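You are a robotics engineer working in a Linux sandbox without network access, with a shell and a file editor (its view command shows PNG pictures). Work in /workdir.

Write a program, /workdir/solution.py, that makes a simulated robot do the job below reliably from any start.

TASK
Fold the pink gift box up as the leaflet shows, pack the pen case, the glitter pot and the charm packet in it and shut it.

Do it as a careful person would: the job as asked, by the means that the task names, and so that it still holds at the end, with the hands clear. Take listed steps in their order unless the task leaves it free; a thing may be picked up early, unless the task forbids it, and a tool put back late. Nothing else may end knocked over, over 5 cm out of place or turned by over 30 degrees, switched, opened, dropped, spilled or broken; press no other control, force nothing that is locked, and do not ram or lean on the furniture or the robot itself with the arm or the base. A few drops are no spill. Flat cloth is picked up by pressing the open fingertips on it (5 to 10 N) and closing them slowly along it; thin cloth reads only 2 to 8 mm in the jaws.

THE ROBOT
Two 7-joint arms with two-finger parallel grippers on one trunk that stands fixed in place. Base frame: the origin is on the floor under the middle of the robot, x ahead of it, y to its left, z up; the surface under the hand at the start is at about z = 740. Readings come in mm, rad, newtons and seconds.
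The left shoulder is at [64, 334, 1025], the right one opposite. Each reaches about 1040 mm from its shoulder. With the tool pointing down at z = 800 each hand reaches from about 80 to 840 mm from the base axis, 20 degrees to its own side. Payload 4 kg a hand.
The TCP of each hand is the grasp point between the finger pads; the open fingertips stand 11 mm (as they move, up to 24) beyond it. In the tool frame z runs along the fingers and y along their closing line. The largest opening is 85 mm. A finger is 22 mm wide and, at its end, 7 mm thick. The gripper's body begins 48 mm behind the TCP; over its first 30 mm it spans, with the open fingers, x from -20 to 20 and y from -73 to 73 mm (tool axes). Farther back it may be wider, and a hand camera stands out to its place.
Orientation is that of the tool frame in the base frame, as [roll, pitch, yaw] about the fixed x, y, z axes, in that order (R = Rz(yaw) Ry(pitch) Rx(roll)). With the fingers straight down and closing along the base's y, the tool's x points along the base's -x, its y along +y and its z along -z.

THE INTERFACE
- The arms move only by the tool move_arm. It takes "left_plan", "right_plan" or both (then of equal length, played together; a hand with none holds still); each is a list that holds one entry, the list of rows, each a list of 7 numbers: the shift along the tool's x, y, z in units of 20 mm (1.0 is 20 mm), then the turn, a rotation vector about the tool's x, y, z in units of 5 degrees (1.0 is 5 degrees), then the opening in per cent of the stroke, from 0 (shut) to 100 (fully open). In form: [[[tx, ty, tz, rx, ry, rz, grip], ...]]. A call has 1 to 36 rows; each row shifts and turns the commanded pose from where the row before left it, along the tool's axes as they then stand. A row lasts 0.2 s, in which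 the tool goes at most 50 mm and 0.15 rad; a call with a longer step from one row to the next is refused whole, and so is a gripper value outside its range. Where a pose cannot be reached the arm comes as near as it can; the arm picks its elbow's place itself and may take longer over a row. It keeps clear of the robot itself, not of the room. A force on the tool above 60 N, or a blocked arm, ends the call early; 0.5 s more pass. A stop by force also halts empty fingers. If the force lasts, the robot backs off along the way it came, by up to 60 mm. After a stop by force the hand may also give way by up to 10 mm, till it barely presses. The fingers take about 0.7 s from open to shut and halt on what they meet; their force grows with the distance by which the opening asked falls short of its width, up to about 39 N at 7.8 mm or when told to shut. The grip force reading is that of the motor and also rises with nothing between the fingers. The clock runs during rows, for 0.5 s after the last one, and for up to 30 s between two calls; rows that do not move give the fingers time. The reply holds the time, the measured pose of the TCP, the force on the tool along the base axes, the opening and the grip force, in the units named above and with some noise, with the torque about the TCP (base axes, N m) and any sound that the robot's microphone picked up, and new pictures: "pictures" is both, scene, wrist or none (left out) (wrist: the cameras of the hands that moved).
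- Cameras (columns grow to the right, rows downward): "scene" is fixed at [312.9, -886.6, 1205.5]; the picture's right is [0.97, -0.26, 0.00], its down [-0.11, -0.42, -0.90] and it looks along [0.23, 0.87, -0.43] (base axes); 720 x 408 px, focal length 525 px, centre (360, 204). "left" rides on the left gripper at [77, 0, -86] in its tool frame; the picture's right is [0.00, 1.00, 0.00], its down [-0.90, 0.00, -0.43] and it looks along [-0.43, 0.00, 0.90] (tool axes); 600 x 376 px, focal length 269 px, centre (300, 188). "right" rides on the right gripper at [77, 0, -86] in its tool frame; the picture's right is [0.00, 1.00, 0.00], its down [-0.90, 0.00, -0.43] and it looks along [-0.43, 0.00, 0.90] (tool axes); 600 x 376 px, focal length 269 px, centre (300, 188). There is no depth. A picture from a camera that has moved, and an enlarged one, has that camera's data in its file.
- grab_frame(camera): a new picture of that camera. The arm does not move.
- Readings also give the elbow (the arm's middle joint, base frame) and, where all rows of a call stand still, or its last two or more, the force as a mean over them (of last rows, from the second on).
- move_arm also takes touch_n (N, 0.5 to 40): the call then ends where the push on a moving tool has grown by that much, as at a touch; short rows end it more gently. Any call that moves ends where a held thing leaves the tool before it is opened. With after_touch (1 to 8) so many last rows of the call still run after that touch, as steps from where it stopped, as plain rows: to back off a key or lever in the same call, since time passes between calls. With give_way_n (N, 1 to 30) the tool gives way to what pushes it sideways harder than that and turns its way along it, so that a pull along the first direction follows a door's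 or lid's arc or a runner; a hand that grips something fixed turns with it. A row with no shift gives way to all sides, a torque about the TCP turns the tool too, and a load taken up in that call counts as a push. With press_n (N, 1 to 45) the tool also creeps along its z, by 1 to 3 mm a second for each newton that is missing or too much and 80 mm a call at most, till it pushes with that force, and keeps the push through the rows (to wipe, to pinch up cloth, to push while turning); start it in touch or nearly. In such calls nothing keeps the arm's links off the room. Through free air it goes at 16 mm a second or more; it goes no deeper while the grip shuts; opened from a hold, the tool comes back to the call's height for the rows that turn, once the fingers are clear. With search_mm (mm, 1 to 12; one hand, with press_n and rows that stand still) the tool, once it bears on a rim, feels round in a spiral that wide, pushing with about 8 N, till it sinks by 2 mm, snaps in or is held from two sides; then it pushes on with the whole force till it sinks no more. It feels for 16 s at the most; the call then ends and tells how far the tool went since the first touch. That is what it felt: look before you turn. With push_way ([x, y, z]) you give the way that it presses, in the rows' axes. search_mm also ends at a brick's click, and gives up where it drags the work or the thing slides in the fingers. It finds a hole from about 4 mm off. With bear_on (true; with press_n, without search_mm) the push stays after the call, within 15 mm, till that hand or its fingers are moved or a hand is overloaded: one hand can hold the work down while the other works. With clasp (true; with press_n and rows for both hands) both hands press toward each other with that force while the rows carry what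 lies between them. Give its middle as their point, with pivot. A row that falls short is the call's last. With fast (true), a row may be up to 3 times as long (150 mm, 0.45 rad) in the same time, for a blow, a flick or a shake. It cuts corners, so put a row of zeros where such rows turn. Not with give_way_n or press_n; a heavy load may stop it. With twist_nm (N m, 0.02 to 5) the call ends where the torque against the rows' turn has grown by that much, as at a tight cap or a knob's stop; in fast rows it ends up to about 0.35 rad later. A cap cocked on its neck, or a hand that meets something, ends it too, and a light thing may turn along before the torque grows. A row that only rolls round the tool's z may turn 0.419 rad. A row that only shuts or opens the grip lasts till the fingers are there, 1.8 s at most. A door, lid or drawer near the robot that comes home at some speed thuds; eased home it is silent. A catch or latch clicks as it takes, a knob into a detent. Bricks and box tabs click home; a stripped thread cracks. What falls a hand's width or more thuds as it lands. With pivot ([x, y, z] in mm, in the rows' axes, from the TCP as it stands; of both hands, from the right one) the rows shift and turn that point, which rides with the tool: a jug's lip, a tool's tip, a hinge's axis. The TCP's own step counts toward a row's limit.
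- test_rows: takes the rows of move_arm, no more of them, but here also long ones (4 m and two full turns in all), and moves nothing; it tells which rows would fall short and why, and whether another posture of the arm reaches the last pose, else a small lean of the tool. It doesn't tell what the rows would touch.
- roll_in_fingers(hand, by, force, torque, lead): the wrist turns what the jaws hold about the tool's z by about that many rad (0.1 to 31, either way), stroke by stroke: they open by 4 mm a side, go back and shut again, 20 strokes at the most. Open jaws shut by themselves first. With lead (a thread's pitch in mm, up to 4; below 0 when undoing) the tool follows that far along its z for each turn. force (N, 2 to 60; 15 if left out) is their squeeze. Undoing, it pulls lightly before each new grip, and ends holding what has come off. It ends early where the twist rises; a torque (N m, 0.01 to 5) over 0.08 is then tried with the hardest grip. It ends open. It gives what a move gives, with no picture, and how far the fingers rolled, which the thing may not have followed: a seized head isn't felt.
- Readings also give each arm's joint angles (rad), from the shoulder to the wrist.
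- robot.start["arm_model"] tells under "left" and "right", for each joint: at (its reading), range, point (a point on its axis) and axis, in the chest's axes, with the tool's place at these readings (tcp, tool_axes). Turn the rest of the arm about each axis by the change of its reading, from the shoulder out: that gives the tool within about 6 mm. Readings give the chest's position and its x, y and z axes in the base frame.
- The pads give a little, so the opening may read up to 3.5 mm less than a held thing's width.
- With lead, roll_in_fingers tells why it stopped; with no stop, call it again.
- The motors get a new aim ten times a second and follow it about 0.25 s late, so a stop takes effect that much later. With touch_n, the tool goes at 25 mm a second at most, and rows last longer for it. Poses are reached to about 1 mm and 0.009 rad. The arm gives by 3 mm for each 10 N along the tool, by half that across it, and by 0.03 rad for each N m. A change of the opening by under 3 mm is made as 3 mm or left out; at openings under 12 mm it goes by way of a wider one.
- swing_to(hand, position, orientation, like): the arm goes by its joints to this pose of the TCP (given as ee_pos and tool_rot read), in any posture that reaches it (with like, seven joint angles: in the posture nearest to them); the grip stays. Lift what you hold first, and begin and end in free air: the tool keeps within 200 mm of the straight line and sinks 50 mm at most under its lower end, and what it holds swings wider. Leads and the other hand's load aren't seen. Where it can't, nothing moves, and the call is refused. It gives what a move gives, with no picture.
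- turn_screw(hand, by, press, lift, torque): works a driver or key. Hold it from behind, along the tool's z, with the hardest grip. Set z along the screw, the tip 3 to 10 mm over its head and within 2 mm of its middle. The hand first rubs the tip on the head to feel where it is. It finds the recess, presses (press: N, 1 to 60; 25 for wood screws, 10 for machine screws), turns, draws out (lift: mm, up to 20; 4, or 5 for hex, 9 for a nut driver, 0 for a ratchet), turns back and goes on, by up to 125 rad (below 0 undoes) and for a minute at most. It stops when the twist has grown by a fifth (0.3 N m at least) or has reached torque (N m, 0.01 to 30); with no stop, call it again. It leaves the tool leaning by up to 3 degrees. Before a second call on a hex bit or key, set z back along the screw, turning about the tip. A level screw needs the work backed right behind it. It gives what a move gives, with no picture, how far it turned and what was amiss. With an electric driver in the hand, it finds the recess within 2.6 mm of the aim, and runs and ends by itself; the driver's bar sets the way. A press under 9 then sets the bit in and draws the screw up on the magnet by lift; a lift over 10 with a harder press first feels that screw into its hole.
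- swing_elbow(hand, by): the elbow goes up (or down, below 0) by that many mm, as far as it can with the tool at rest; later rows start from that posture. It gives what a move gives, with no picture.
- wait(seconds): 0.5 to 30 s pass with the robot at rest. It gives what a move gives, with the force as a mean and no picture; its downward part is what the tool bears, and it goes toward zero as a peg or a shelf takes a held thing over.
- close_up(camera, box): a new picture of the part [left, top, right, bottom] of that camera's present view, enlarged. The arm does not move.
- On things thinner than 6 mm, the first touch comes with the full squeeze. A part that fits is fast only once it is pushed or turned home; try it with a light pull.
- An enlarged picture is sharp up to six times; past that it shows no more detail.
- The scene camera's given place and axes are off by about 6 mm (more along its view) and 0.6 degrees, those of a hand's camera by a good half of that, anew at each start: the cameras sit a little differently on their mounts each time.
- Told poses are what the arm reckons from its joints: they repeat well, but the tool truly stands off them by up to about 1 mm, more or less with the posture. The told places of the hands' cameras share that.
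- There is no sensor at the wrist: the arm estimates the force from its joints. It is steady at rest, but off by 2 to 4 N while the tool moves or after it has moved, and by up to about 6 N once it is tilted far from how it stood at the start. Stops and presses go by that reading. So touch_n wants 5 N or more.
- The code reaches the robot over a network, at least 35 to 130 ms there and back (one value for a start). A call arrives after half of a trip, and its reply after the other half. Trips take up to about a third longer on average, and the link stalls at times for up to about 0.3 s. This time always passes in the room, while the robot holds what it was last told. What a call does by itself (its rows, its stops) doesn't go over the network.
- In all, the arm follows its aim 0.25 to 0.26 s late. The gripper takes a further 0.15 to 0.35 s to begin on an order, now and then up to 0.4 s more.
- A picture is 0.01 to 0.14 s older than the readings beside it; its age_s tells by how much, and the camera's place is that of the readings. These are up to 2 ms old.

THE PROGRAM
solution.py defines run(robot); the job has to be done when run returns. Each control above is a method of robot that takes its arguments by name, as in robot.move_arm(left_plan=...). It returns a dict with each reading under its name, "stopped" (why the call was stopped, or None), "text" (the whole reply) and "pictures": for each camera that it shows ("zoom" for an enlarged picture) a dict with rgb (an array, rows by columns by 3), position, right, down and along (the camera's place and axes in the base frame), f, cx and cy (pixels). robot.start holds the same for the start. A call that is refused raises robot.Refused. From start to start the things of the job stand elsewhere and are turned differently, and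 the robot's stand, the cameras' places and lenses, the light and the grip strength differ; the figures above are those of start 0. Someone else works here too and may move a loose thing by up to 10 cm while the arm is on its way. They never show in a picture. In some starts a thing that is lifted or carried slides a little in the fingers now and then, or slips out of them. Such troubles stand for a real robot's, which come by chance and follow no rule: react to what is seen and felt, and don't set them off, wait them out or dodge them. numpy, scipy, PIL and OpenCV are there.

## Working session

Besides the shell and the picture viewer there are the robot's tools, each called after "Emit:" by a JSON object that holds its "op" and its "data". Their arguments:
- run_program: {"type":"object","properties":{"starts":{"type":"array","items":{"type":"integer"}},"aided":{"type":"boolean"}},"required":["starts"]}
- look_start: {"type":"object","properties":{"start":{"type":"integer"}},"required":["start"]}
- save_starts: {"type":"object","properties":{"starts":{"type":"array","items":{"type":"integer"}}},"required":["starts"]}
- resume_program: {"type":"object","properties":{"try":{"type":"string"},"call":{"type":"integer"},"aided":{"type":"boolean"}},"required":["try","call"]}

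Start 0 reads:
t: 0.0
left_ee_pos: [375.9, -20.0, 1027.1]
left_tool_rot: [3.142, 0.0, 3.142]
left_contact_force: [0.0, 0.0, 0.0]
left_torque: [0.0, 0.0, 0.0]
left_gripper_width: 85.1
left_grip_force: 0.1
left_joint angles: [0.757, 0.41, -0.115, 1.403, 0.047, 1.332, 2.265]
left_elbow: [185.0, 219.1, 1410.8]
right_ee_pos: [442.2, -463.1, 1059.1]
right_tool_rot: [-3.142, 0.0, -3.14]
right_contact_force: [0.0, 0.0, 0.0]
right_torque: [0.0, 0.0, 0.0]
right_gripper_width: 85.1
right_grip_force: 0.1
right_joint angles: [0.386, 0.311, 0.988, 1.573, -0.262, 1.398, -2.515]
right_elbow: [187.0, -287.0, 1423.9]
chest position: [-0.0, 0.1, 1024.8]
chest axes: [[1.0, 0.0004, 0.0], [-0.0004, 1.0, 0.0], [0.0, 0.0, 1.0]]
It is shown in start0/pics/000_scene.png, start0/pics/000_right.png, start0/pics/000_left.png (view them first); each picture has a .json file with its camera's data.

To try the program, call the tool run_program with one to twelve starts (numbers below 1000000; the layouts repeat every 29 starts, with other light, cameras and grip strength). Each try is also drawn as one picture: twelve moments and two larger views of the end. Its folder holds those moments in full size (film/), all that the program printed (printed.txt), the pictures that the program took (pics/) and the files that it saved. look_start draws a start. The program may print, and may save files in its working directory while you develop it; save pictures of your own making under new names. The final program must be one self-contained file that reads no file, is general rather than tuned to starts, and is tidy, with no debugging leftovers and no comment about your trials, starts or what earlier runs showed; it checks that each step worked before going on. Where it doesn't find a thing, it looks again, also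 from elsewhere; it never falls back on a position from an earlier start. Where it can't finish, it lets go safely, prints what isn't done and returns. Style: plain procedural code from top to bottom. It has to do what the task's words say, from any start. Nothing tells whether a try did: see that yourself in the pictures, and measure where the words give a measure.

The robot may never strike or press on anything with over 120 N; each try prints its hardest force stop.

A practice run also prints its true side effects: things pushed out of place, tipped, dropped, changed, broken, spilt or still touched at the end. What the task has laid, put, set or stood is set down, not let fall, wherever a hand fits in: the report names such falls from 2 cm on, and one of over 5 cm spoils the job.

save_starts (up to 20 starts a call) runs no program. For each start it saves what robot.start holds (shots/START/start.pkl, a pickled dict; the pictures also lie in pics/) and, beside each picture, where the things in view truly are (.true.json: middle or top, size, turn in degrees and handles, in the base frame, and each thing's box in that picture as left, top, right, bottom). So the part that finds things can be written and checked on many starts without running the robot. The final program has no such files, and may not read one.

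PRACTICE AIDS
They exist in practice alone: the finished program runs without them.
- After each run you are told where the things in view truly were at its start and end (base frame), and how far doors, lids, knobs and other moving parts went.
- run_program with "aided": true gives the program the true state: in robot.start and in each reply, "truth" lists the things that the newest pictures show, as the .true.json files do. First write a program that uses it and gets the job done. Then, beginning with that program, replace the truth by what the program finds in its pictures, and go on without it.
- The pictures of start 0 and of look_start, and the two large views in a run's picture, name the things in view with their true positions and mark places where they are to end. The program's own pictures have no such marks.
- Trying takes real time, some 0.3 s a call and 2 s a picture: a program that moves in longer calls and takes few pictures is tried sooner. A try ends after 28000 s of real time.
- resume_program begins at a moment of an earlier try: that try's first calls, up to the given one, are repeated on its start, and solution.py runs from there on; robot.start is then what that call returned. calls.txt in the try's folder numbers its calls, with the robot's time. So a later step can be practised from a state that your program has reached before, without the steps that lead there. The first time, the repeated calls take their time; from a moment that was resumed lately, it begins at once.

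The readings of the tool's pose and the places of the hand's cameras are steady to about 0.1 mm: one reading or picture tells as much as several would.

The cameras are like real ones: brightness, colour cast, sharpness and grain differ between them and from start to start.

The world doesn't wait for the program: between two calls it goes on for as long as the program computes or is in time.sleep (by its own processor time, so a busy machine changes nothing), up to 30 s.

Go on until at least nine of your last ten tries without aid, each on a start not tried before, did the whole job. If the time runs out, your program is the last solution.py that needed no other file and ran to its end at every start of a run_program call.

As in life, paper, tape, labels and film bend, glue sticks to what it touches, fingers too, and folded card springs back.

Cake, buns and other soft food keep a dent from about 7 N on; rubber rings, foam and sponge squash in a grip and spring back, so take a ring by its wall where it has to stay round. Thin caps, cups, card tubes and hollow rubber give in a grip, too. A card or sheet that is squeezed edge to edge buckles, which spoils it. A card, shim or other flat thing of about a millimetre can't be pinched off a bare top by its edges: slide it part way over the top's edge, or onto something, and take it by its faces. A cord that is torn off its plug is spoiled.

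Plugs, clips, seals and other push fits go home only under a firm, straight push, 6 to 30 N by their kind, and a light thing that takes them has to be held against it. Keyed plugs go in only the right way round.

```bash
cd /workdir; ls -laR . | head -50; cat start0/pics/*.json; nproc; free -g; python3 -c "import cv2, scipy, numpy; print(cv2.__version__, scipy.__version__, numpy.__version__)"
```

```text
.:
total 16
drwxr-xr-x  4 agent agent 4096 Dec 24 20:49 .
drwxr-xr-x 22 root  root  4096 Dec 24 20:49 ..
drwxr-xr-x  2 agent agent 4096 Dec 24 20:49 pics
drwxr-xr-x  3 agent agent 4096 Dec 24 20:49 start0

./pics:
total 8
drwxr-xr-x 2 agent agent 4096 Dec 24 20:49 .
drwxr-xr-x 4 agent agent 4096 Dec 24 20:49 ..

./start0:
total 12
drwxr-xr-x 3 agent agent 4096 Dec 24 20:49 .
drwxr-xr-x 4 agent agent 4096 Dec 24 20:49 ..
drwxr-xr-x 2 agent agent 4096 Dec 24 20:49 pics

./start0/pics:
total 1020
drwxr-xr-x 2 agent agent   4096 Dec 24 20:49 .
drwxr-xr-x 3 agent agent   4096 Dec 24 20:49 ..
-rw-r--r-- 1 agent agent    192 Jan  1  1970 000_left.json
-rw-r--r-- 1 agent agent 291606 Jan  1  1970 000_left.png
-rw-r--r-- 1 agent agent    192 Jan  1  1970 000_right.json
-rw-r--r-- 1 agent agent 325276 Jan  1  1970 000_right.png
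-rw-r--r-- 1 agent agent    197 Jan  1  1970 000_scene.json
-rw-r--r-- 1 agent agent 398187 Jan  1  1970 000_scene.png
{"position": [298.8, -19.6, 1113.7], "right": [-0.0015, 1.0, 0.0004], "down": [0.9024, 0.0011, 0.4308], "along": [0.4308, 0.001, -0.9024], "f": 269.4, "cx": 300.0, "cy": 188.0, "age_s": 0.027}{"position": [365.8, -463.2, 1146.0], "right": [-0.0021, 1.0, 0.0002], "down": [0.9024, 0.0018, 0.431], "along": [0.431, 0.0011, -0.9024], "f": 269.4, "cx": 300.0, "cy": 188.0, "age_s": 0.038}{"position": [312.9, -886.6, 1205.5], "right": [0.9666, -0.2564, 0.0], "down": [-0.1103, -0.4157, -0.9028], "along": [0.2315, 0.8726, -0.4301], "f": 524.7, "cx": 360.0, "cy": 204.0, "age_s": 0.038}2
               total        used        free      shared  buff/cache   available
Mem:               3           0           3           0           0           3
Swap:              0           0           0
4.12.0 1.16.1 2.3.5
```

View /workdir/start0/pics/000_scene.png

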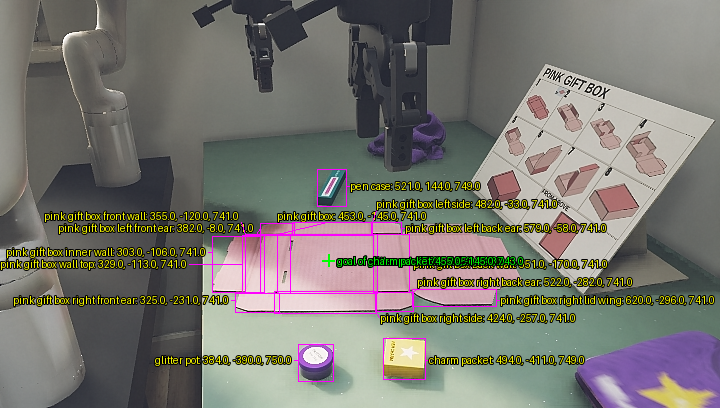

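View /workdir/start0/pics/000_right.png

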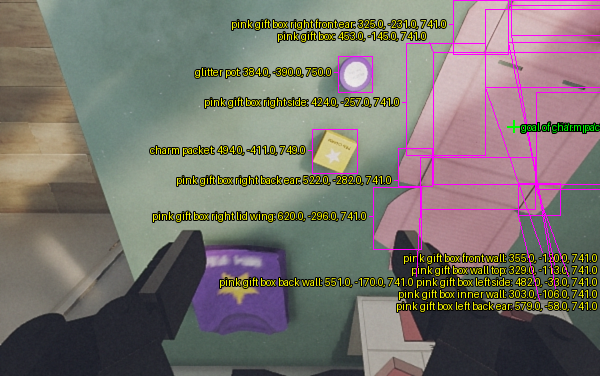

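View /workdir/start0/pics/000_left.png

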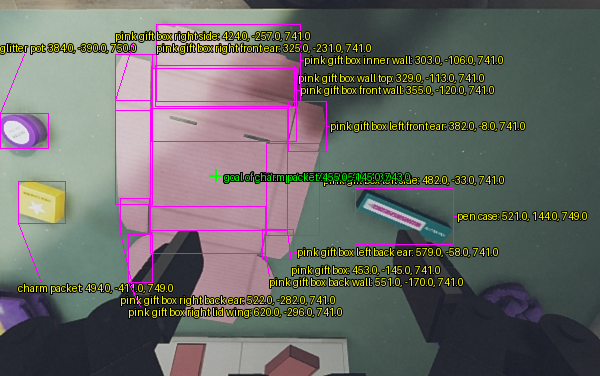

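Emit:
{"op": "save_starts", "data": {"starts": [0,1,2,3,4,5,6,7,8,9,10,11,12,13,14]}}

```text
shots/0: start.pkl, pics/000_scene.true.json, pics/000_right.true.json, pics/000_left.true.json
shots/1: start.pkl, pics/000_scene.true.json, pics/000_right.true.json, pics/000_left.true.json
shots/2: start.pkl, pics/000_scene.true.json, pics/000_right.true.json, pics/000_left.true.json
shots/3: start.pkl, pics/000_scene.true.json, pics/000_right.true.json, pics/000_left.true.json
shots/4: start.pkl, pics/000_scene.true.json, pics/000_right.true.json, pics/000_left.true.json
shots/5: start.pkl, pics/000_scene.true.json, pics/000_right.true.json, pics/000_left.true.json
shots/6: start.pkl, pics/000_scene.true.json, pics/000_right.true.json, pics/000_left.true.json
shots/7: start.pkl, pics/000_scene.true.json, pics/000_right.true.json, pics/000_left.true.json
shots/8: start.pkl, pics/000_scene.true.json, pics/000_right.true.json, pics/000_left.true.json
shots/9: start.pkl, pics/000_scene.true.json, pics/000_right.true.json, pics/000_left.true.json
shots/10: start.pkl, pics/000_scene.true.json, pics/000_right.true.json, pics/000_left.true.json
shots/11: start.pkl, pics/000_scene.true.json, pics/000_right.true.json, pics/000_left.true.json
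shots/12: start.pkl, pics/000_scene.true.json, pics/000_right.true.json, pics/000_left.true.json
shots/13: start.pkl, pics/000_scene.true.json, pics/000_right.true.json, pics/000_left.true.json
shots/14: start.pkl, pics/000_scene.true.json, pics/000_right.true.json, pics/000_left.true.json
```

```bash
cd /workdir; ls -R shots/0; python3 -c "
import json
for c in ['scene','left']:
    d=json.load(open(f'shots/0/pics/000_{c}.true.json'))
    print(type(d))
    for e in (d if isinstance(d,list) else d.items()): print(e)
import pickle
s=pickle.load(open('shots/0/start.pkl','rb'))
for k,v in s.items():
    if k!='pictures': print(k, v)
print(s['pictures']['scene'].keys())
"
```

```text
shots/0:
pics
start.pkl

shots/0/pics:
000_left.json
000_left.png
000_left.true.json
000_right.json
000_right.png
000_right.true.json
000_scene.json
000_scene.png
000_scene.true.json
<class 'dict'>
('time_s', 0.0)
('things', [{'name': 'pink gift box', 'centre': [453.0, -145.0, 741.0], 'size': [183.0, 153.0, 3.0], 'yaw': -104.0, 'tilt': 0, 'foot_top_z': [740.0, 743.0], 'box': [277, 234, 377, 293]}, {'name': 'pen case', 'centre': [521.0, 144.0, 749.0], 'size': [30.0, 155.0, 19.0], 'yaw': -24.0, 'tilt': 0, 'foot_top_z': [740.0, 759.0], 'box': [317, 169, 346, 206]}, {'name': 'pink gift box inside', 'top': [455.0, -145.0, 743.0], 'size': [156.0, 116.0], 'yaw': -104.0}, {'name': 'glitter pot', 'centre': [384.0, -390.0, 750.0], 'size': [44.0, 44.0, 21.0], 'yaw': -68.0, 'tilt': 0, 'foot_top_z': [740.0, 761.0], 'box': [298, 344, 333, 381]}, {'name': 'charm packet', 'centre': [494.0, -411.0, 749.0], 'size': [50.0, 50.0, 19.0], 'yaw': -113.0, 'tilt': 0, 'foot_top_z': [740.0, 759.0], 'box': [383, 338, 425, 379]}, {'name': 'pink gift box left front ear', 'centre': [382.0, -8.0, 741.0], 'handles': [[358.0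, -11.0, 741.0]], 'moves': 'turns', 'axis': [0.25, 0.97, 0.0], 'pivot': [411.0, -14.0, 741.0], 'now': -0.0, 'shut_open': [90.0, 0.0], 'box': [260, 223, 294, 235]}, {'name': 'pink gift box front wall', 'centre': [355.0, -120.0, 741.0], 'moves': 'turns', 'axis': [0.25, 0.97, 0.0], 'pivot': [379.0, -126.0, 741.0], 'now': -0.0, 'shut_open': [90.0, 0.0], 'box': [245, 234, 290, 293]}, {'name': 'pink gift box wall top', 'centre': [329.0, -113.0, 741.0], 'moves': 'turns', 'axis': [0.25, 0.97, 0.0], 'pivot': [332.0, -114.0, 741.0], 'now': -0.0, 'shut_open': [90.0, 0.0], 'box': [242, 235, 264, 292]}, {'name': 'pink gift box left side', 'centre': [482.0, -33.0, 741.0], 'moves': 'turns', 'axis': [0.97, -0.25, 0.0], 'pivot': [476.0, -56.0, 741.0], 'now': 0.0, 'shut_open': [90.0, 0.0], 'box': [292, 222, 372, 235]}, {'name': 'pink gift box inner wall', 'centre': [303.0, -106.0, 741.0], 'handles': [[288.0, -103.0, 741.0]], 'moves': 'turns', 'axis': [0.25, 0.97, 0.0], 'pivot': [326.0, -112.0, 741.0], 'now': 0.0, 'shut_open': [90.0, 0.0], 'box': [212, 236, 260, 292]}, {'name': 'pink gift box left back ear', 'centre': [579.0, -58.0, 741.0], 'handles': [[596.0, -72.0, 741.0]], 'moves': 'turns', 'axis': [-0.25, -0.97, 0.0], 'pivot': [553.0, -50.0, 741.0], 'now': 0.0, 'shut_open': [90.0, 0.0], 'box': [371, 222, 401, 234]}, {'name': 'pink gift box right front ear', 'centre': [325.0, -231.0, 741.0], 'handles': [[304.0, -222.0, 741.0]], 'moves': 'turns', 'axis': [0.25, 0.97, 0.0], 'pivot': [353.0, -239.0, 741.0], 'now': -0.0, 'shut_open': [90.0, 0.0], 'box': [235, 293, 279, 312]}, {'name': 'pink gift box back wall', 'centre': [551.0, -170.0, 741.0], 'moves': 'turns', 'axis': [-0.25, -0.97, 0.0], 'pivot': [527.0, -164.0, 741.0], 'now': -0.0, 'shut_open': [90.0, 0.0], 'box': [373, 234, 409, 292]},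 {'name': 'pink gift box right side', 'centre': [424.0, -257.0, 741.0], 'moves': 'turns', 'axis': [-0.97, 0.25, 0.0], 'pivot': [430.0, -234.0, 741.0], 'now': 0.0, 'shut_open': [90.0, 0.0], 'box': [274, 291, 376, 313]}, {'name': 'pink gift box right back ear', 'centre': [522.0, -282.0, 741.0], 'handles': [[542.0, -283.0, 741.0]], 'moves': 'turns', 'axis': [-0.25, -0.97, 0.0], 'pivot': [495.0, -276.0, 741.0], 'now': 0.0, 'shut_open': [90.0, 0.0], 'box': [375, 292, 413, 311]}, {'name': 'pink gift box right lid wing', 'centre': [620.0, -296.0, 741.0], 'handles': [[627.0, -312.0, 741.0]], 'moves': 'turns', 'axis': [-0.97, 0.25, 0.0], 'pivot': [622.0, -278.0, 741.0], 'now': 0.0, 'shut_open': [90.0, 0.0], 'box': [412, 289, 496, 306]}])
<class 'dict'>
('time_s', 0.0)
('things', [{'name': 'pink gift box', 'centre': [453.0, -145.0, 741.0], 'size': [183.0, 153.0, 3.0], 'yaw': -104.0, 'tilt': 0, 'foot_top_z': [740.0, 743.0], 'box': [150, 108, 287, 230]}, {'name': 'pen case', 'centre': [521.0, 144.0, 749.0], 'size': [30.0, 155.0, 19.0], 'yaw': -24.0, 'tilt': 0, 'foot_top_z': [740.0, 759.0], 'box': [355, 188, 453, 244]}, {'name': 'pink gift box inside', 'top': [455.0, -145.0, 743.0], 'size': [156.0, 116.0], 'yaw': -104.0}, {'name': 'glitter pot', 'centre': [384.0, -390.0, 750.0], 'size': [44.0, 44.0, 21.0], 'yaw': -68.0, 'tilt': 0, 'foot_top_z': [740.0, 761.0], 'box': [0, 113, 48, 148]}, {'name': 'charm packet', 'centre': [494.0, -411.0, 749.0], 'size': [50.0, 50.0, 19.0], 'yaw': -113.0, 'tilt': 0, 'foot_top_z': [740.0, 759.0], 'box': [18, 181, 65, 223]}, {'name': 'pink gift box left front ear', 'centre': [382.0, -8.0, 741.0], 'handles': [[358.0, -11.0, 741.0]], 'moves': 'turns', 'axis': [0.25, 0.97, 0.0], 'pivot': [411.0, -14.0, 741.0], 'now': -0.0, 'shut_open': [90.0, 0.0], 'box': [288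, 101, 326, 151]}, {'name': 'pink gift box front wall', 'centre': [355.0, -120.0, 741.0], 'moves': 'turns', 'axis': [0.25, 0.97, 0.0], 'pivot': [379.0, -126.0, 741.0], 'now': -0.0, 'shut_open': [90.0, 0.0], 'box': [151, 68, 296, 141]}, {'name': 'pink gift box wall top', 'centre': [329.0, -113.0, 741.0], 'moves': 'turns', 'axis': [0.25, 0.97, 0.0], 'pivot': [332.0, -114.0, 741.0], 'now': -0.0, 'shut_open': [90.0, 0.0], 'box': [155, 65, 294, 106]}, {'name': 'pink gift box left side', 'centre': [482.0, -33.0, 741.0], 'moves': 'turns', 'axis': [0.97, -0.25, 0.0], 'pivot': [476.0, -56.0, 741.0], 'now': 0.0, 'shut_open': [90.0, 0.0], 'box': [266, 143, 319, 235]}, {'name': 'pink gift box inner wall', 'centre': [303.0, -106.0, 741.0], 'handles': [[288.0, -103.0, 741.0]], 'moves': 'turns', 'axis': [0.25, 0.97, 0.0], 'pivot': [326.0, -112.0, 741.0], 'now': 0.0, 'shut_open': [90.0, 0.0], 'box': [156, 24, 300, 101]}, {'name': 'pink gift box left back ear', 'centre': [579.0, -58.0, 741.0], 'handles': [[596.0, -72.0, 741.0]], 'moves': 'turns', 'axis': [-0.25, -0.97, 0.0], 'pivot': [553.0, -50.0, 741.0], 'now': 0.0, 'shut_open': [90.0, 0.0], 'box': [262, 229, 293, 259]}, {'name': 'pink gift box right front ear', 'centre': [325.0, -231.0, 741.0], 'handles': [[304.0, -222.0, 741.0]], 'moves': 'turns', 'axis': [0.25, 0.97, 0.0], 'pivot': [353.0, -239.0, 741.0], 'now': -0.0, 'shut_open': [90.0, 0.0], 'box': [115, 54, 152, 110]}, {'name': 'pink gift box back wall', 'centre': [551.0, -170.0, 741.0], 'moves': 'turns', 'axis': [-0.25, -0.97, 0.0], 'pivot': [527.0, -164.0, 741.0], 'now': -0.0, 'shut_open': [90.0, 0.0], 'box': [150, 206, 265, 253]}, {'name': 'pink gift box right side', 'centre': [424.0, -257.0, 741.0], 'moves': 'turns', 'axis': [-0.97, 0.25, 0.0], 'pivot': [430.0, -234.0, 741.0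], 'now': 0.0, 'shut_open': [90.0, 0.0], 'box': [115, 100, 152, 204]}, {'name': 'pink gift box right back ear', 'centre': [522.0, -282.0, 741.0], 'handles': [[542.0, -283.0, 741.0]], 'moves': 'turns', 'axis': [-0.25, -0.97, 0.0], 'pivot': [495.0, -276.0, 741.0], 'now': 0.0, 'shut_open': [90.0, 0.0], 'box': [120, 198, 149, 233]}, {'name': 'pink gift box right lid wing', 'centre': [620.0, -296.0, 741.0], 'handles': [[627.0, -312.0, 741.0]], 'moves': 'turns', 'axis': [-0.97, 0.25, 0.0], 'pivot': [622.0, -278.0, 741.0], 'now': 0.0, 'shut_open': [90.0, 0.0], 'box': [128, 234, 152, 282]}])
stopped None
text t: 0.0
left_ee_pos: [375.9, -20.0, 1027.1]
left_tool_rot: [3.142, 0.0, 3.142]
left_contact_force: [0.0, 0.0, 0.0]
left_torque: [0.0, 0.0, 0.0]
left_gripper_width: 85.1
left_grip_force: 0.1
left_joint angles: [0.757, 0.41, -0.115, 1.403, 0.047, 1.332, 2.265]
left_elbow: [185.0, 219.1, 1410.8]
right_ee_pos: [442.2, -463.1, 1059.1]
right_tool_rot: [-3.142, 0.0, -3.14]
right_contact_force: [0.0, 0.0, 0.0]
right_torque: [0.0, 0.0, 0.0]
right_gripper_width: 85.1
right_grip_force: 0.1
right_joint angles: [0.386, 0.311, 0.988, 1.573, -0.262, 1.398, -2.515]
right_elbow: [187.0, -287.0, 1423.9]
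chest position: [-0.0, 0.1, 1024.8]
chest axes: [[1.0, 0.0004, 0.0], [-0.0004, 1.0, 0.0], [0.0, 0.0, 1.0]]
t 0.0
left_ee_pos [375.9, -20.0, 1027.1]
left_tool_rot [3.142, 0.0, 3.142]
left_contact_force [0.0, 0.0, 0.0]
left_torque [0.0, 0.0, 0.0]
left_gripper_width 85.1
left_grip_force 0.1
left_joint angles [0.757, 0.41, -0.115, 1.403, 0.047, 1.332, 2.265]
left_elbow [185.0, 219.1, 1410.8]
right_ee_pos [442.2, -463.1, 1059.1]
right_tool_rot [-3.142, 0.0, -3.14]
right_contact_force [0.0, 0.0, 0.0]
right_torque [0.0, 0.0, 0.0]
right_gripper_width 85.1
right_grip_force 0.1
right_joint angles [0.386, 0.311, 0.988, 1.573, -0.262, 1.398, -2.515]
right_elbow [187.0, -287.0, 1423.9]
chest position [-0.0, 0.1, 1024.8]
chest axes [[1.0, 0.0004, 0.0], [-0.0004, 1.0, 0.0], [0.0, 0.0, 1.0]]
arm_model {'left': {'at': [0.75817, 0.41068, -0.11572, 1.40255, 0.04782, 1.33099, 2.26561], 'range': [[-3.05433, 3.05433], [-2.19911, 2.19911], [-3.05433, 3.05433], [0.03491, 2.53073], [-3.05433, 3.05433], [-2.04204, 2.04204], [-3.05433, 3.05433]], 'point': [[60.0, 330.0, -128.4], [63.7, 333.9, 0.0], [129.1, 280.8, 192.9], [185.2, 218.9, 386.1], [310.0, 59.3, 336.9], [375.8, -19.9, 311.7], [375.7, -20.0, 144.3]], 'axis': [[0.0, 0.0, -1.0], [0.6877, 0.726, 0.0], [0.2898, -0.2745, 0.9169], [0.7599, 0.6484, -0.0461], [0.6222, -0.746, -0.2374], [0.768, 0.6404, 0.0003], [0.0003, 0.0, -1.0]], 'slides': [False, False, False, False, False, False, False], 'tcp': [375.8, -20.0, 2.2], 'tool_axes': [[-1.0, -0.0002, -0.0003], [-0.0002, 1.0, 0.0], [0.0003, 0.0, -1.0]]}, 'right': {'at': [0.38607, 0.31102, 0.98873, 1.57289, -0.2625, 1.39888, -2.51502], 'range': [[-3.05433, 3.05433], [-2.19911, 2.19911], [-3.05433, 3.05433], [0.03491, 2.53073], [-3.05433, 3.05433], [-2.04204, 2.04204], [-3.05433, 3.05433]], 'point':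 [[60.0, -330.0, -128.4], [62.0, -335.0, 0.0], [124.1, -316.6, 200.3], [187.1, -287.2, 399.0], [356.9, -402.3, 361.8], [441.7, -463.3, 343.8], [441.9, -463.2, 176.3]], 'axis': [[0.0, 0.0, 1.0], [-0.3766, 0.9264, 0.0], [-0.2834, -0.1152, -0.952], [0.5297, 0.8088, -0.2556], [-0.7988, 0.577, 0.1703], [0.5855, 0.8107, 0.0001], [-0.0008, 0.0004, 1.0]], 'slides': [False, False, False, False, False, False, False], 'tcp': [442.0, -463.3, 34.3], 'tool_axes': [[-1.0, -0.0011, -0.0008], [-0.0011, 1.0, -0.0004], [0.0008, -0.0004, -1.0]]}}
dict_keys(['position', 'right', 'down', 'along', 'f', 'cx', 'cy', 'age_s', 'rgb'])
```

View /workdir/shots/0/pics/000_scene.png

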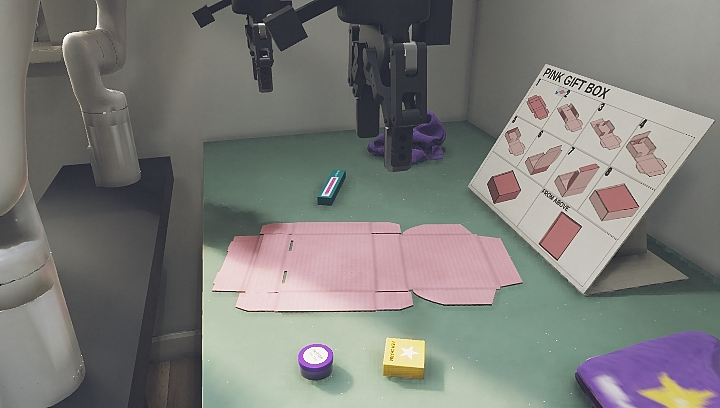

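```bash
cd /workdir; cat > solution.py <<'E'
import numpy as np, json
def run(robot):
    for e in robot.start.get('truth', []): print(e)
    print([m for m in dir(robot) if not m.startswith('_')])
    for box in ([460,55,720,300],[510,60,620,150],[600,90,720,200],[480,110,580,215],[550,150,660,240],[520,180,620,280],[200,200,380,320],[360,200,540,320]):
        r=robot.close_up(camera='scene', box=box)
        print(r['text'])
E
python3 - <<'E'
import json,cv2,numpy as np
ims=[cv2.imread(f'/workdir/shots/{i}/pics/000_scene.png') for i in range(15)]
rows=[np.hstack(ims[i:i+3]) for i in range(0,15,3)]
cv2.imwrite('/workdir/pics/all.png',np.vstack(rows))
for i in range(15):
    d=json.load(open(f'/workdir/shots/{i}/pics/000_scene.true.json'))
    print(i,[(e['name'],e.get('centre',e.get('top')),e['size'],e['yaw']) for e in d['things'] if 'size' in e])
E
```

```text
0 [('pink gift box', [453.0, -145.0, 741.0], [183.0, 153.0, 3.0], -104.0), ('pen case', [521.0, 144.0, 749.0], [30.0, 155.0, 19.0], -24.0), ('pink gift box inside', [455.0, -145.0, 743.0], [156.0, 116.0], -104.0), ('glitter pot', [384.0, -390.0, 750.0], [44.0, 44.0, 21.0], -68.0), ('charm packet', [494.0, -411.0, 749.0], [50.0, 50.0, 19.0], -113.0)]
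1 [('pink gift box', [554.0, -119.0, 741.0], [183.0, 153.0, 3.0], -126.0), ('pen case', [566.0, 242.0, 749.0], [30.0, 155.0, 19.0], 111.0), ('pink gift box inside', [556.0, -120.0, 743.0], [156.0, 116.0], -126.0), ('glitter pot', [425.0, -336.0, 750.0], [44.0, 44.0, 21.0], -88.0), ('charm packet', [525.0, -341.0, 749.0], [50.0, 50.0, 19.0], -82.0)]
2 [('pink gift box', [547.0, -166.0, 741.0], [183.0, 153.0, 3.0], -60.0), ('pen case', [506.0, 144.0, 749.0], [30.0, 155.0, 19.0], -78.0), ('pink gift box inside', [548.0, -165.0, 743.0], [156.0, 116.0], -60.0), ('glitter pot', [423.0, -399.0, 750.0], [44.0, 44.0, 21.0], -92.0), ('charm packet', [538.0, -403.0, 749.0], [50.0, 50.0, 19.0], -88.0)]
3 [('pink gift box', [399.0, -90.0, 741.0], [183.0, 153.0, 3.0], -84.0), ('pen case', [470.0, 241.0, 749.0], [30.0, 155.0, 19.0], 104.0), ('pink gift box inside', [401.0, -90.0, 743.0], [156.0, 116.0], -84.0), ('glitter pot', [359.0, -302.0, 750.0], [44.0, 44.0, 21.0], -95.0), ('charm packet', [428.0, -294.0, 749.0], [50.0, 50.0, 19.0], -98.0), ('folded purple t-shirt', [730.0, -479.0, 771.0], [189.0, 229.0, 21.0], -89.0), ('folded purple t-shirt', [740.0, -475.0, 750.0], [189.0, 229.0, 21.0], -91.0)]
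4 [('pink gift box', [472.0, 29.0, 741.0], [183.0, 153.0, 3.0], -73.0), ('pen case', [482.0, 355.0, 749.0], [30.0, 155.0, 19.0], -17.0), ('pink gift box inside', [473.0, 29.0, 743.0], [156.0, 116.0], -73.0), ('glitter pot', [391.0, -180.0, 750.0], [44.0, 44.0, 21.0], -102.0), ('charm packet', [504.0, -225.0, 749.0], [50.0, 50.0, 19.0], -102.0)]
5 [('pink gift box', [438.0, 44.0, 741.0], [183.0, 153.0, 3.0], -78.0), ('pen case', [439.0, 346.0, 749.0], [30.0, 155.0, 19.0], -63.0), ('pink gift box inside', [440.0, 45.0, 743.0], [156.0, 116.0], -78.0), ('glitter pot', [320.0, -188.0, 750.0], [44.0, 44.0, 21.0], -91.0), ('charm packet', [454.0, -182.0, 749.0], [50.0, 50.0, 19.0], -114.0)]
6 [('pink gift box', [594.0, 44.0, 741.0], [183.0, 153.0, 3.0], -114.0), ('pen case', [573.0, 338.0, 749.0], [30.0, 155.0, 19.0], -44.0), ('pink gift box inside', [595.0, 43.0, 743.0], [156.0, 116.0], -114.0), ('glitter pot', [467.0, -228.0, 750.0], [44.0, 44.0, 21.0], -118.0), ('charm packet', [594.0, -262.0, 749.0], [50.0, 50.0, 19.0], -88.0)]
7 [('pink gift box', [502.0, -21.0, 741.0], [183.0, 153.0, 3.0], -121.0), ('pen case', [375.0, 339.0, 749.0], [30.0, 155.0, 19.0], 111.0), ('pink gift box inside', [503.0, -22.0, 743.0], [156.0, 116.0], -121.0), ('glitter pot', [402.0, -236.0, 750.0], [44.0, 44.0, 21.0], -114.0), ('charm packet', [480.0, -255.0, 749.0], [50.0, 50.0, 19.0], -58.0)]
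8 [('pink gift box', [469.0, -149.0, 741.0], [183.0, 153.0, 3.0], -109.0), ('pen case', [497.0, 142.0, 749.0], [30.0, 155.0, 19.0], 52.0), ('pink gift box inside', [470.0, -149.0, 743.0], [156.0, 116.0], -109.0), ('glitter pot', [380.0, -391.0, 750.0], [44.0, 44.0, 21.0], -57.0), ('charm packet', [473.0, -405.0, 749.0], [50.0, 50.0, 19.0], -92.0), ('folded purple t-shirt', [780.0, -579.0, 771.0], [189.0, 229.0, 21.0], -89.0)]
9 [('pink gift box', [450.0, 100.0, 741.0], [183.0, 153.0, 3.0], -54.0), ('pen case', [421.0, 348.0, 749.0], [30.0, 155.0, 19.0], -72.0), ('pink gift box inside', [452.0, 101.0, 743.0], [156.0, 116.0], -54.0), ('glitter pot', [417.0, -193.0, 750.0], [44.0, 44.0, 21.0], -94.0), ('charm packet', [542.0, -189.0, 749.0], [50.0, 50.0, 19.0], -79.0)]
10 [('pink gift box', [450.0, 78.0, 741.0], [183.0, 153.0, 3.0], -105.0), ('pen case', [478.0, 390.0, 749.0], [30.0, 155.0, 19.0], -48.0), ('pink gift box inside', [452.0, 78.0, 743.0], [156.0, 116.0], -105.0), ('glitter pot', [395.0, -187.0, 750.0], [44.0, 44.0, 21.0], -80.0), ('charm packet', [491.0, -214.0, 749.0], [50.0, 50.0, 19.0], -99.0)]
11 [('pink gift box', [394.0, -50.0, 741.0], [183.0, 153.0, 3.0], -101.0), ('pen case', [343.0, 191.0, 749.0], [30.0, 155.0, 19.0], -143.0), ('pink gift box inside', [396.0, -51.0, 743.0], [156.0, 116.0], -101.0), ('glitter pot', [369.0, -388.0, 750.0], [44.0, 44.0, 21.0], -101.0), ('charm packet', [449.0, -416.0, 749.0], [50.0, 50.0, 19.0], -107.0), ('folded purple t-shirt', [730.0, -579.0, 771.0], [189.0, 229.0, 21.0], -89.0), ('folded purple t-shirt', [740.0, -575.0, 750.0], [189.0, 229.0, 21.0], -91.0)]
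12 [('pink gift box', [439.0, -52.0, 741.0], [183.0, 153.0, 3.0], -94.0), ('pen case', [464.0, 223.0, 749.0], [30.0, 155.0, 19.0], -73.0), ('pink gift box inside', [441.0, -52.0, 743.0], [156.0, 116.0], -94.0), ('glitter pot', [401.0, -352.0, 750.0], [44.0, 44.0, 21.0], -89.0), ('charm packet', [472.0, -328.0, 749.0], [50.0, 50.0, 19.0], -71.0)]
13 [('pink gift box', [433.0, 1.0, 741.0], [183.0, 153.0, 3.0], -103.0), ('pen case', [350.0, 359.0, 749.0], [30.0, 155.0, 19.0], 175.0), ('pink gift box inside', [434.0, 0.0, 743.0], [156.0, 116.0], -103.0), ('glitter pot', [336.0, -205.0, 750.0], [44.0, 44.0, 21.0], -76.0), ('charm packet', [428.0, -223.0, 749.0], [50.0, 50.0, 19.0], -77.0), ('folded purple t-shirt', [730.0, -379.0, 771.0], [189.0, 229.0, 21.0], -89.0), ('folded purple t-shirt', [740.0, -375.0, 750.0], [189.0, 229.0, 21.0], -91.0)]
14 [('pink gift box', [401.0, 5.0, 741.0], [183.0, 153.0, 3.0], -100.0), ('pen case', [432.0, 288.0, 749.0], [30.0, 155.0, 19.0], -160.0), ('pink gift box inside', [402.0, 5.0, 743.0], [156.0, 116.0], -100.0), ('glitter pot', [368.0, -254.0, 750.0], [44.0, 44.0, 21.0], -70.0), ('charm packet', [469.0, -225.0, 749.0], [50.0, 50.0, 19.0], -103.0)]
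```

Emit:
{"op": "run_program", "data": {"starts": [0], "aided": true}}

```text
start 0: the program ran to its end; ended at 1 s after 8 calls; force stops 0; side effects: none; picture: runs/002_start0/film.png
truly, at the start (base frame, mm): pink gift box middle [453.0, -145.0, 741.0], turned -104.0 degrees; pen case middle [521.0, 144.0, 749.0], turned -24.0 degrees; pink gift box inside top [455.0, -145.0, 743.0], turned -104.0 degrees; glitter pot middle [384.0, -390.0, 750.0], turned -68.0 degrees; charm packet middle [494.0, -411.0, 749.0], turned -113.0 degrees; pink gift box left front ear middle [382.0, -8.0, 741.0], turned to -0.0 degrees (shut 90.0, open 0.0); pink gift box front wall middle [355.0, -120.0, 741.0], turned to -0.0 degrees (shut 90.0, open 0.0); pink gift box wall top middle [329.0, -113.0, 741.0], turned to -0.0 degrees (shut 90.0, open 0.0); pink gift box left side middle [482.0, -33.0, 741.0], turned to 0.0 degrees (shut 90.0, open 0.0); pink gift box inner wall middle [303.0, -106.0, 741.0], turned to 0.0 degrees (shut 90.0, open 0.0); pink gift box left back ear middle [579.0, -58.0, 741.0], turned to 0.0 degrees (shut 90.0, open 0.0); pink gift box right front ear middle [325.0, -231.0, 741.0], turned to -0.0 degrees (shut 90.0, open 0.0); pink gift box back wall middle [551.0, -170.0, 741.0], turned to -0.0 degrees (shut 90.0, open 0.0); pink gift box right side middle [424.0, -257.0, 741.0], turned to 0.0 degrees (shut 90.0, open 0.0); pink gift box right back ear middle [522.0, -282.0, 741.0], turned to 0.0 degrees (shut 90.0, open 0.0); pink gift box right lid wing middle [620.0, -296.0, 741.0], turned to 0.0 degrees (shut 90.0, open 0.0)
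truly, at the end (base frame, mm): pink gift box middle [453.0, -145.0, 741.0], turned -104.0 degrees; pen case middle [521.0, 144.0, 749.0], turned -24.0 degrees; pink gift box inside top [455.0, -145.0, 743.0], turned -104.0 degrees; glitter pot middle [384.0, -390.0, 750.0], turned -68.0 degrees; charm packet middle [494.0, -411.0, 749.0], turned -113.0 degrees; pink gift box left front ear middle [382.0, -8.0, 741.0], turned to -0.0 degrees (shut 90.0, open 0.0); pink gift box front wall middle [355.0, -120.0, 741.0], turned to -0.0 degrees (shut 90.0, open 0.0); pink gift box wall top middle [329.0, -113.0, 741.0], turned to -0.0 degrees (shut 90.0, open 0.0); pink gift box left side middle [482.0, -33.0, 741.0], turned to 0.0 degrees (shut 90.0, open 0.0); pink gift box inner wall middle [303.0, -106.0, 741.0], turned to 0.0 degrees (shut 90.0, open 0.0); pink gift box left back ear middle [579.0, -58.0, 741.0], turned to 0.0 degrees (shut 90.0, open 0.0); pink gift box right front ear middle [325.0, -231.0, 741.0], turned to -0.0 degrees (shut 90.0, open 0.0); pink gift box back wall middle [551.0, -170.0, 741.0], turned to -0.0 degrees (shut 90.0, open 0.0); pink gift box right side middle [424.0, -257.0, 741.0], turned to 0.0 degrees (shut 90.0, open 0.0); pink gift box right back ear middle [522.0, -282.0, 741.0], turned to 0.0 degrees (shut 90.0, open 0.0); pink gift box right lid wing middle [620.0, -296.0, 741.0], turned to 0.0 degrees (shut 90.0, open 0.0)
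truly, parts that move: pink gift box left front ear turns from 90 (shut) to 0 (open) degrees: -0 at the start, -0 to -0 on the way, -0 at the end; pink gift box front wall turns from 90 (shut) to 0 (open) degrees: -0 at the start, -0 to -0 on the way, -0 at the end; pink gift box wall top turns from 90 (shut) to 0 (open) degrees: -0 at the start, -0 to -0 on the way, -0 at the end; pink gift box left side turns from 90 (shut) to 0 (open) degrees: 0 at the start, 0 to 0 on the way, 0 at the end; pink gift box inner wall turns from 90 (shut) to 0 (open) degrees: 0 at the start, 0 to 0 on the way, 0 at the end; pink gift box left back ear turns from 90 (shut) to 0 (open) degrees: 0 at the start, 0 to 0 on the way, 0 at the end; pink gift box right front ear turns from 90 (shut) to 0 (open) degrees: -0 at the start, -0 to -0 on the way, -0 at the end; pink gift box back wall turns from 90 (shut) to 0 (open) degrees: -0 at the start, -0 to -0 on the way, -0 at the end
w': -0.0, 'shut_open': [90.0, 0.0]}
{'name': 'pink gift box front wall', 'centre': [355.0, -120.0, 741.0], 'moves': 'turns', 'axis': [0.25, 0.97, 0.0], 'pivot': [379.0, -126.0, 741.0], 'now': -0.0, 'shut_open': [90.0, 0.0]}
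{'name': 'pink gift box wall top', 'centre': [329.0, -113.0, 741.0], 'moves': 'turns', 'axis': [0.25, 0.97, 0.0], 'pivot': [332.0, -114.0, 741.0], 'now': -0.0, 'shut_open': [90.0, 0.0]}
{'name': 'pink gift box left side', 'centre': [482.0, -33.0, 741.0], 'moves': 'turns', 'axis': [0.97, -0.25, 0.0], 'pivot': [476.0, -56.0, 741.0], 'now': 0.0, 'shut_open': [90.0, 0.0]}
{'name': 'pink gift box inner wall', 'centre': [303.0, -106.0, 741.0], 'handles': [[288.0, -103.0, 741.0]], 'moves': 'turns', 'axis': [0.25, 0.97, 0.0], 'pivot': [326.0, -112.0, 741.0], 'now': 0.0, 'shut_open': [90.0, 0.0]}
{'name': 'pink gift box left back ear', 'centre': [579.0, -58.0, 741.0], 'handles': [[596.0, -72.0, 741.0]], 'moves': 'turns', 'axis': [-0.25, -0.97, 0.0], 'pivot': [553.0, -50.0, 741.0], 'now': 0.0, 'shut_open': [90.0, 0.0]}
{'name': 'pink gift box right front ear', 'centre': [325.0, -231.0, 741.0], 'handles': [[304.0, -222.0, 741.0]], 'moves': 'turns', 'axis': [0.25, 0.97, 0.0], 'pivot': [353.0, -239.0, 741.0], 'now': -0.0, 'shut_open': [90.0, 0.0]}
{'name': 'pink gift box back wall', 'centre': [551.0, -170.0, 741.0], 'moves': 'turns', 'axis': [-0.25, -0.97, 0.0], 'pivot': [527.0, -164.0, 741.0], 'now': -0.0, 'shut_open': [90.0, 0.0]}
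{'name': 'pink gift box right side', 'centre': [424.0, -257.0, 741.0], 'moves': 'turns', 'axis': [-0.97, 0.25, 0.0], 'pivot': [430.0, -234.0, 741.0], 'now': 0.0, 'shut_open': [90.0, 0.0]}
{'name': 'pink gift box right back ear', 'centre': [522.0, -282.0, 741.0], 'handles': [[542.0, -283.0, 741.0]], 'moves': 'turns', 'axis': [-0.25, -0.97, 0.0], 'pivot': [495.0, -276.0, 741.0], 'now': 0.0, 'shut_open': [90.0, 0.0]}
{'name': 'pink gift box right lid wing', 'centre': [620.0, -296.0, 741.0], 'handles': [[627.0, -312.0, 741.0]], 'moves': 'turns', 'axis': [-0.97, 0.25, 0.0], 'pivot': [622.0, -278.0, 741.0], 'now': 0.0, 'shut_open': [90.0, 0.0]}
['Refused', 'start']
1.67 times; it has an f, cx and cy of its own
4.53 times; it has an f, cx and cy of its own
3.71 times; it has an f, cx and cy of its own
3.89 times; it has an f, cx and cy of its own
4.53 times; it has an f, cx and cy of its own
4.08 times; it has an f, cx and cy of its own
3.40 times; it has an f, cx and cy of its own
3.40 times; it has an f, cx and cy of its own
```

View /workdir/pics/all.png

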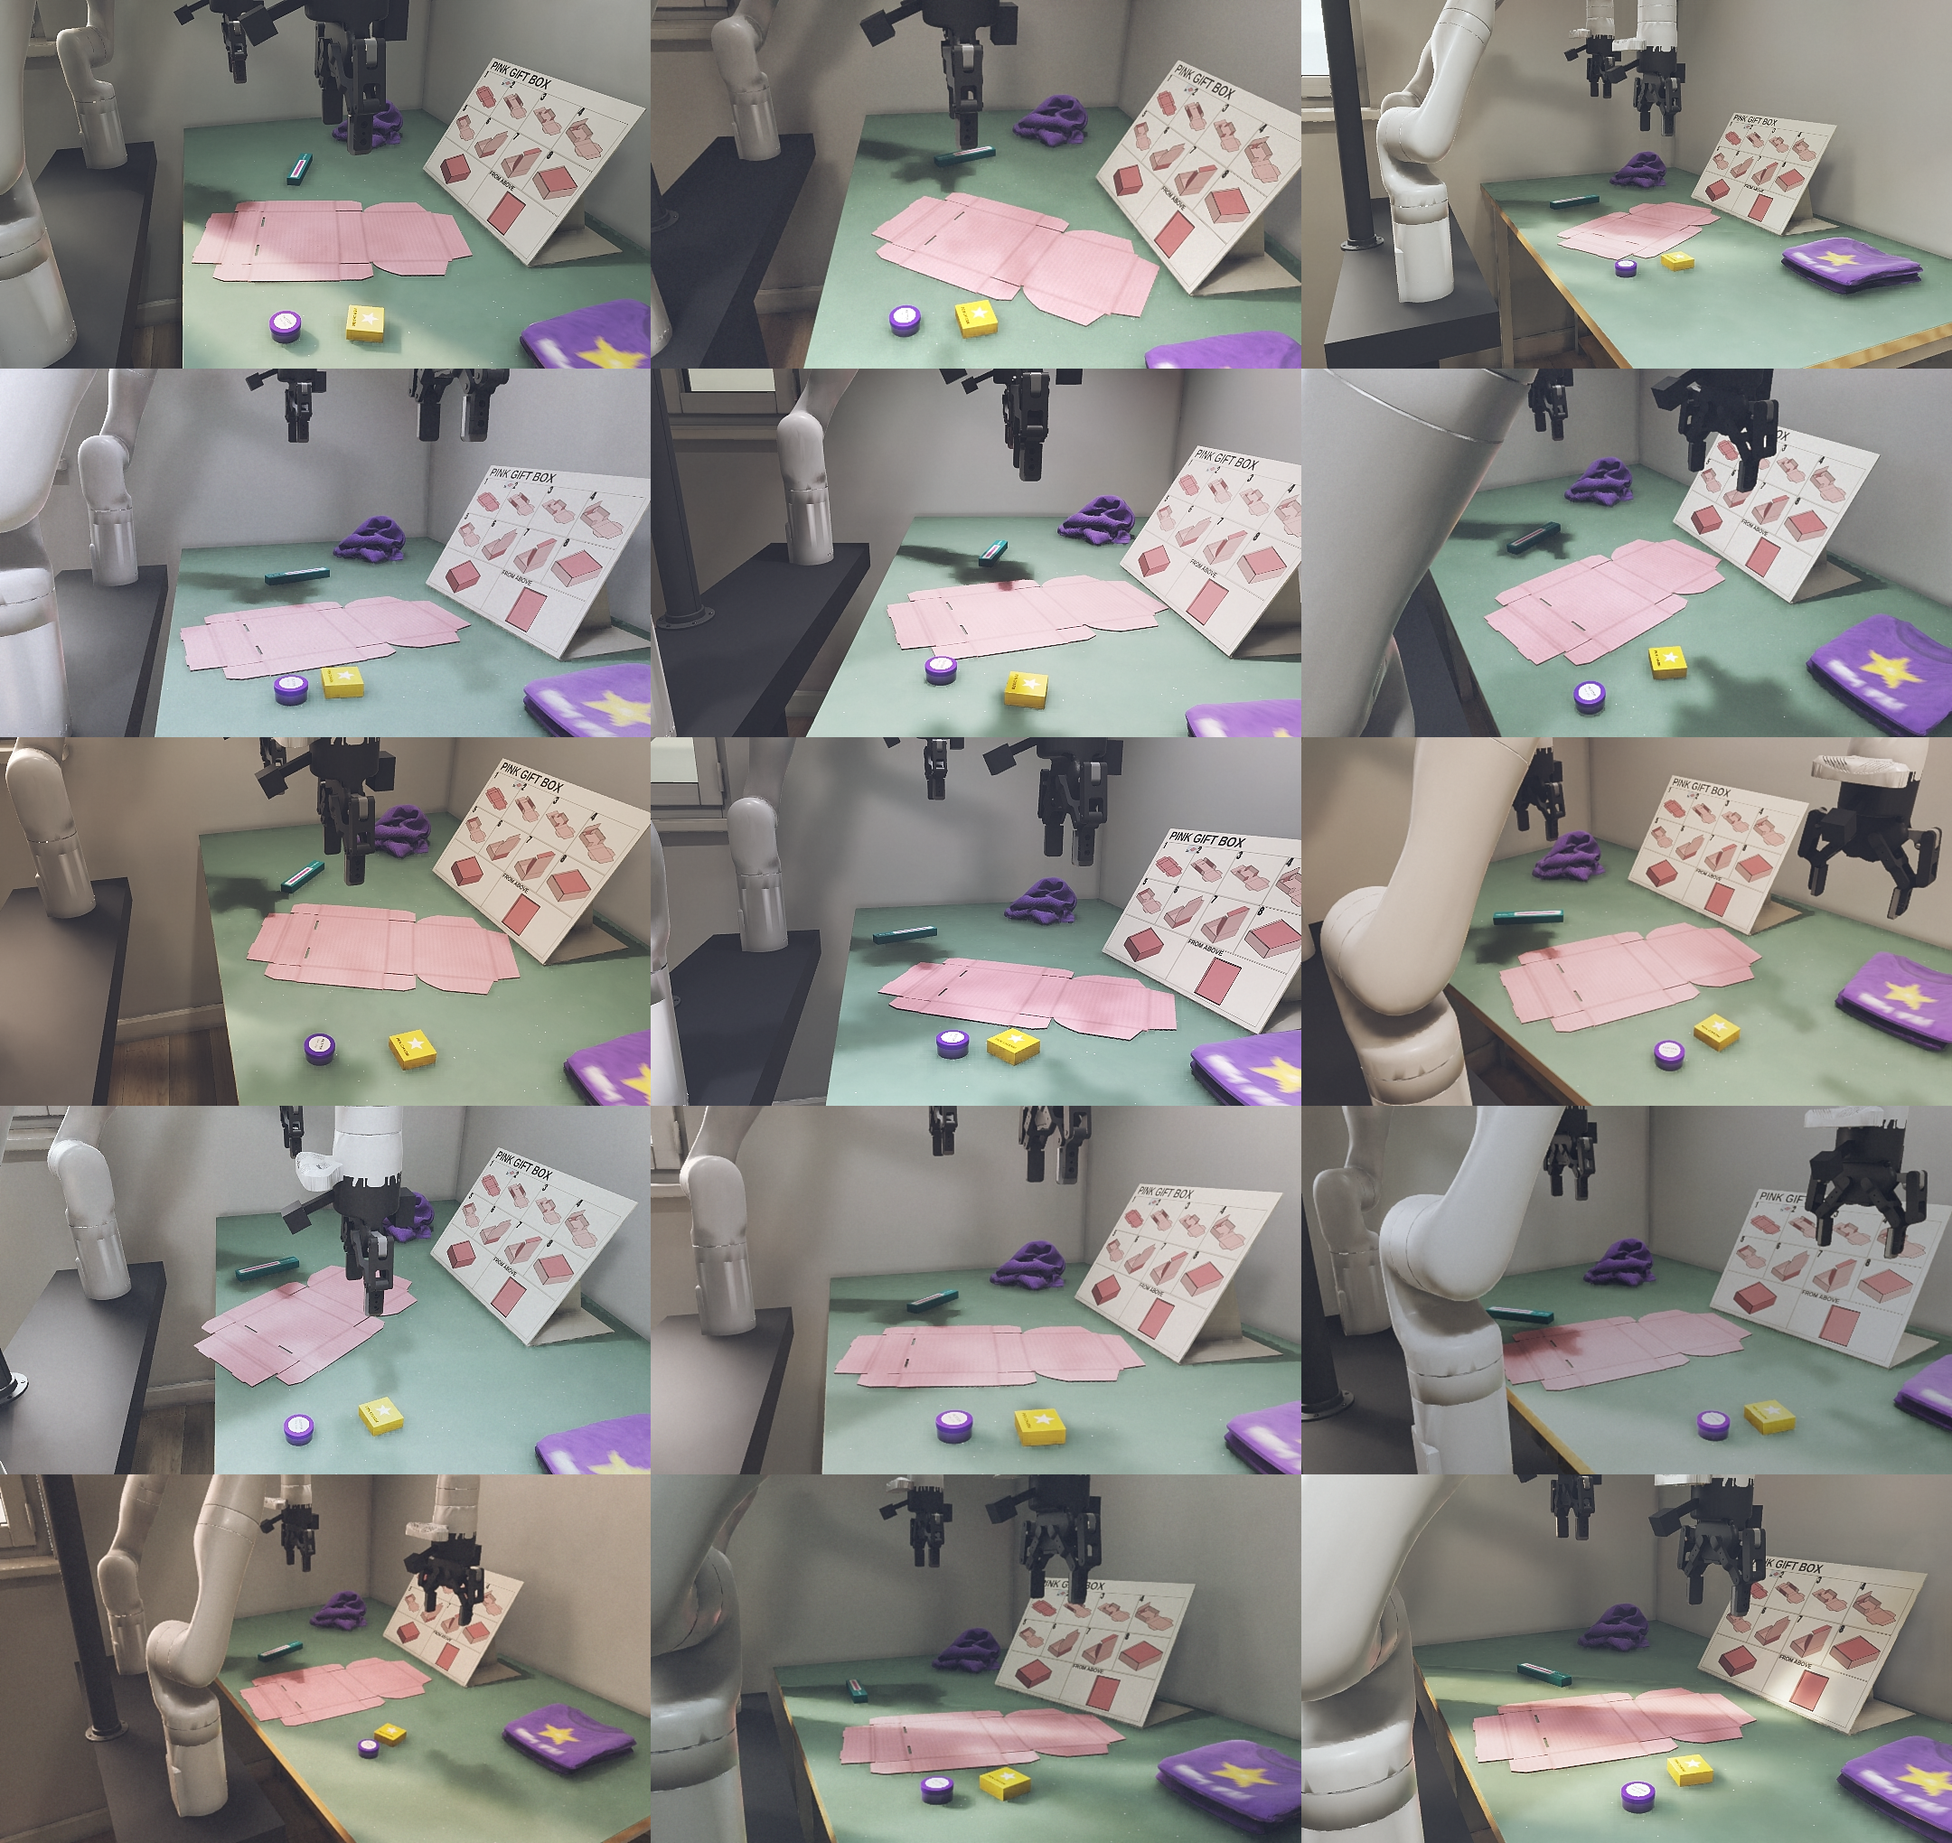

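```bash
cd /workdir; ls -R runs/002_start0; cat runs/002_start0/calls.txt; python3 - <<'E'
import cv2,numpy as np,glob
fs=sorted(glob.glob('/workdir/runs/002_start0/pics/*zoom*.png'))
print([(f,cv2.imread(f).shape) for f in fs])
E
```

```text
runs/002_start0:
calls.txt
film
film.png
pics
printed.txt
solution.py

runs/002_start0/film:
00_0s.png
01_0s.png
02_0s.png
03_0s.png
04_0s.png
05_0s.png
06_1s.png
07_1s.png
08_1s.png
09_1s.png
10_1s.png
11_1s.png

runs/002_start0/pics:
000_left.json
000_left.png
000_right.json
000_right.png
000_scene.json
000_scene.png
001_zoom.json
001_zoom.png
002_zoom.json
002_zoom.png
003_zoom.json
003_zoom.png
004_zoom.json
004_zoom.png
005_zoom.json
005_zoom.png
006_zoom.json
006_zoom.png
007_zoom.json
007_zoom.png
008_zoom.json
008_zoom.png
1 0.1 s close_up
2 0.2 s close_up
3 0.3 s close_up
4 0.3 s close_up
5 0.4 s close_up
6 0.5 s close_up
7 0.6 s close_up
8 0.7 s close_up
[('/workdir/runs/002_start0/pics/001_zoom.png', (408, 720, 3)), ('/workdir/runs/002_start0/pics/002_zoom.png', (408, 720, 3)), ('/workdir/runs/002_start0/pics/003_zoom.png', (408, 720, 3)), ('/workdir/runs/002_start0/pics/004_zoom.png', (408, 720, 3)), ('/workdir/runs/002_start0/pics/005_zoom.png', (408, 720, 3)), ('/workdir/runs/002_start0/pics/006_zoom.png', (408, 720, 3)), ('/workdir/runs/002_start0/pics/007_zoom.png', (408, 720, 3)), ('/workdir/runs/002_start0/pics/008_zoom.png', (408, 720, 3))]
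```

```bash
cd /workdir; python3 - <<'E'
import cv2,numpy as np,glob
fs=sorted(glob.glob('/workdir/runs/002_start0/pics/*zoom*.png'))
ims=[cv2.imread(f) for f in fs]
cv2.imwrite('pics/a.png',np.vstack([np.hstack(ims[i:i+2]) for i in range(0,8,2)]))
E
```

```text
(no output)
```

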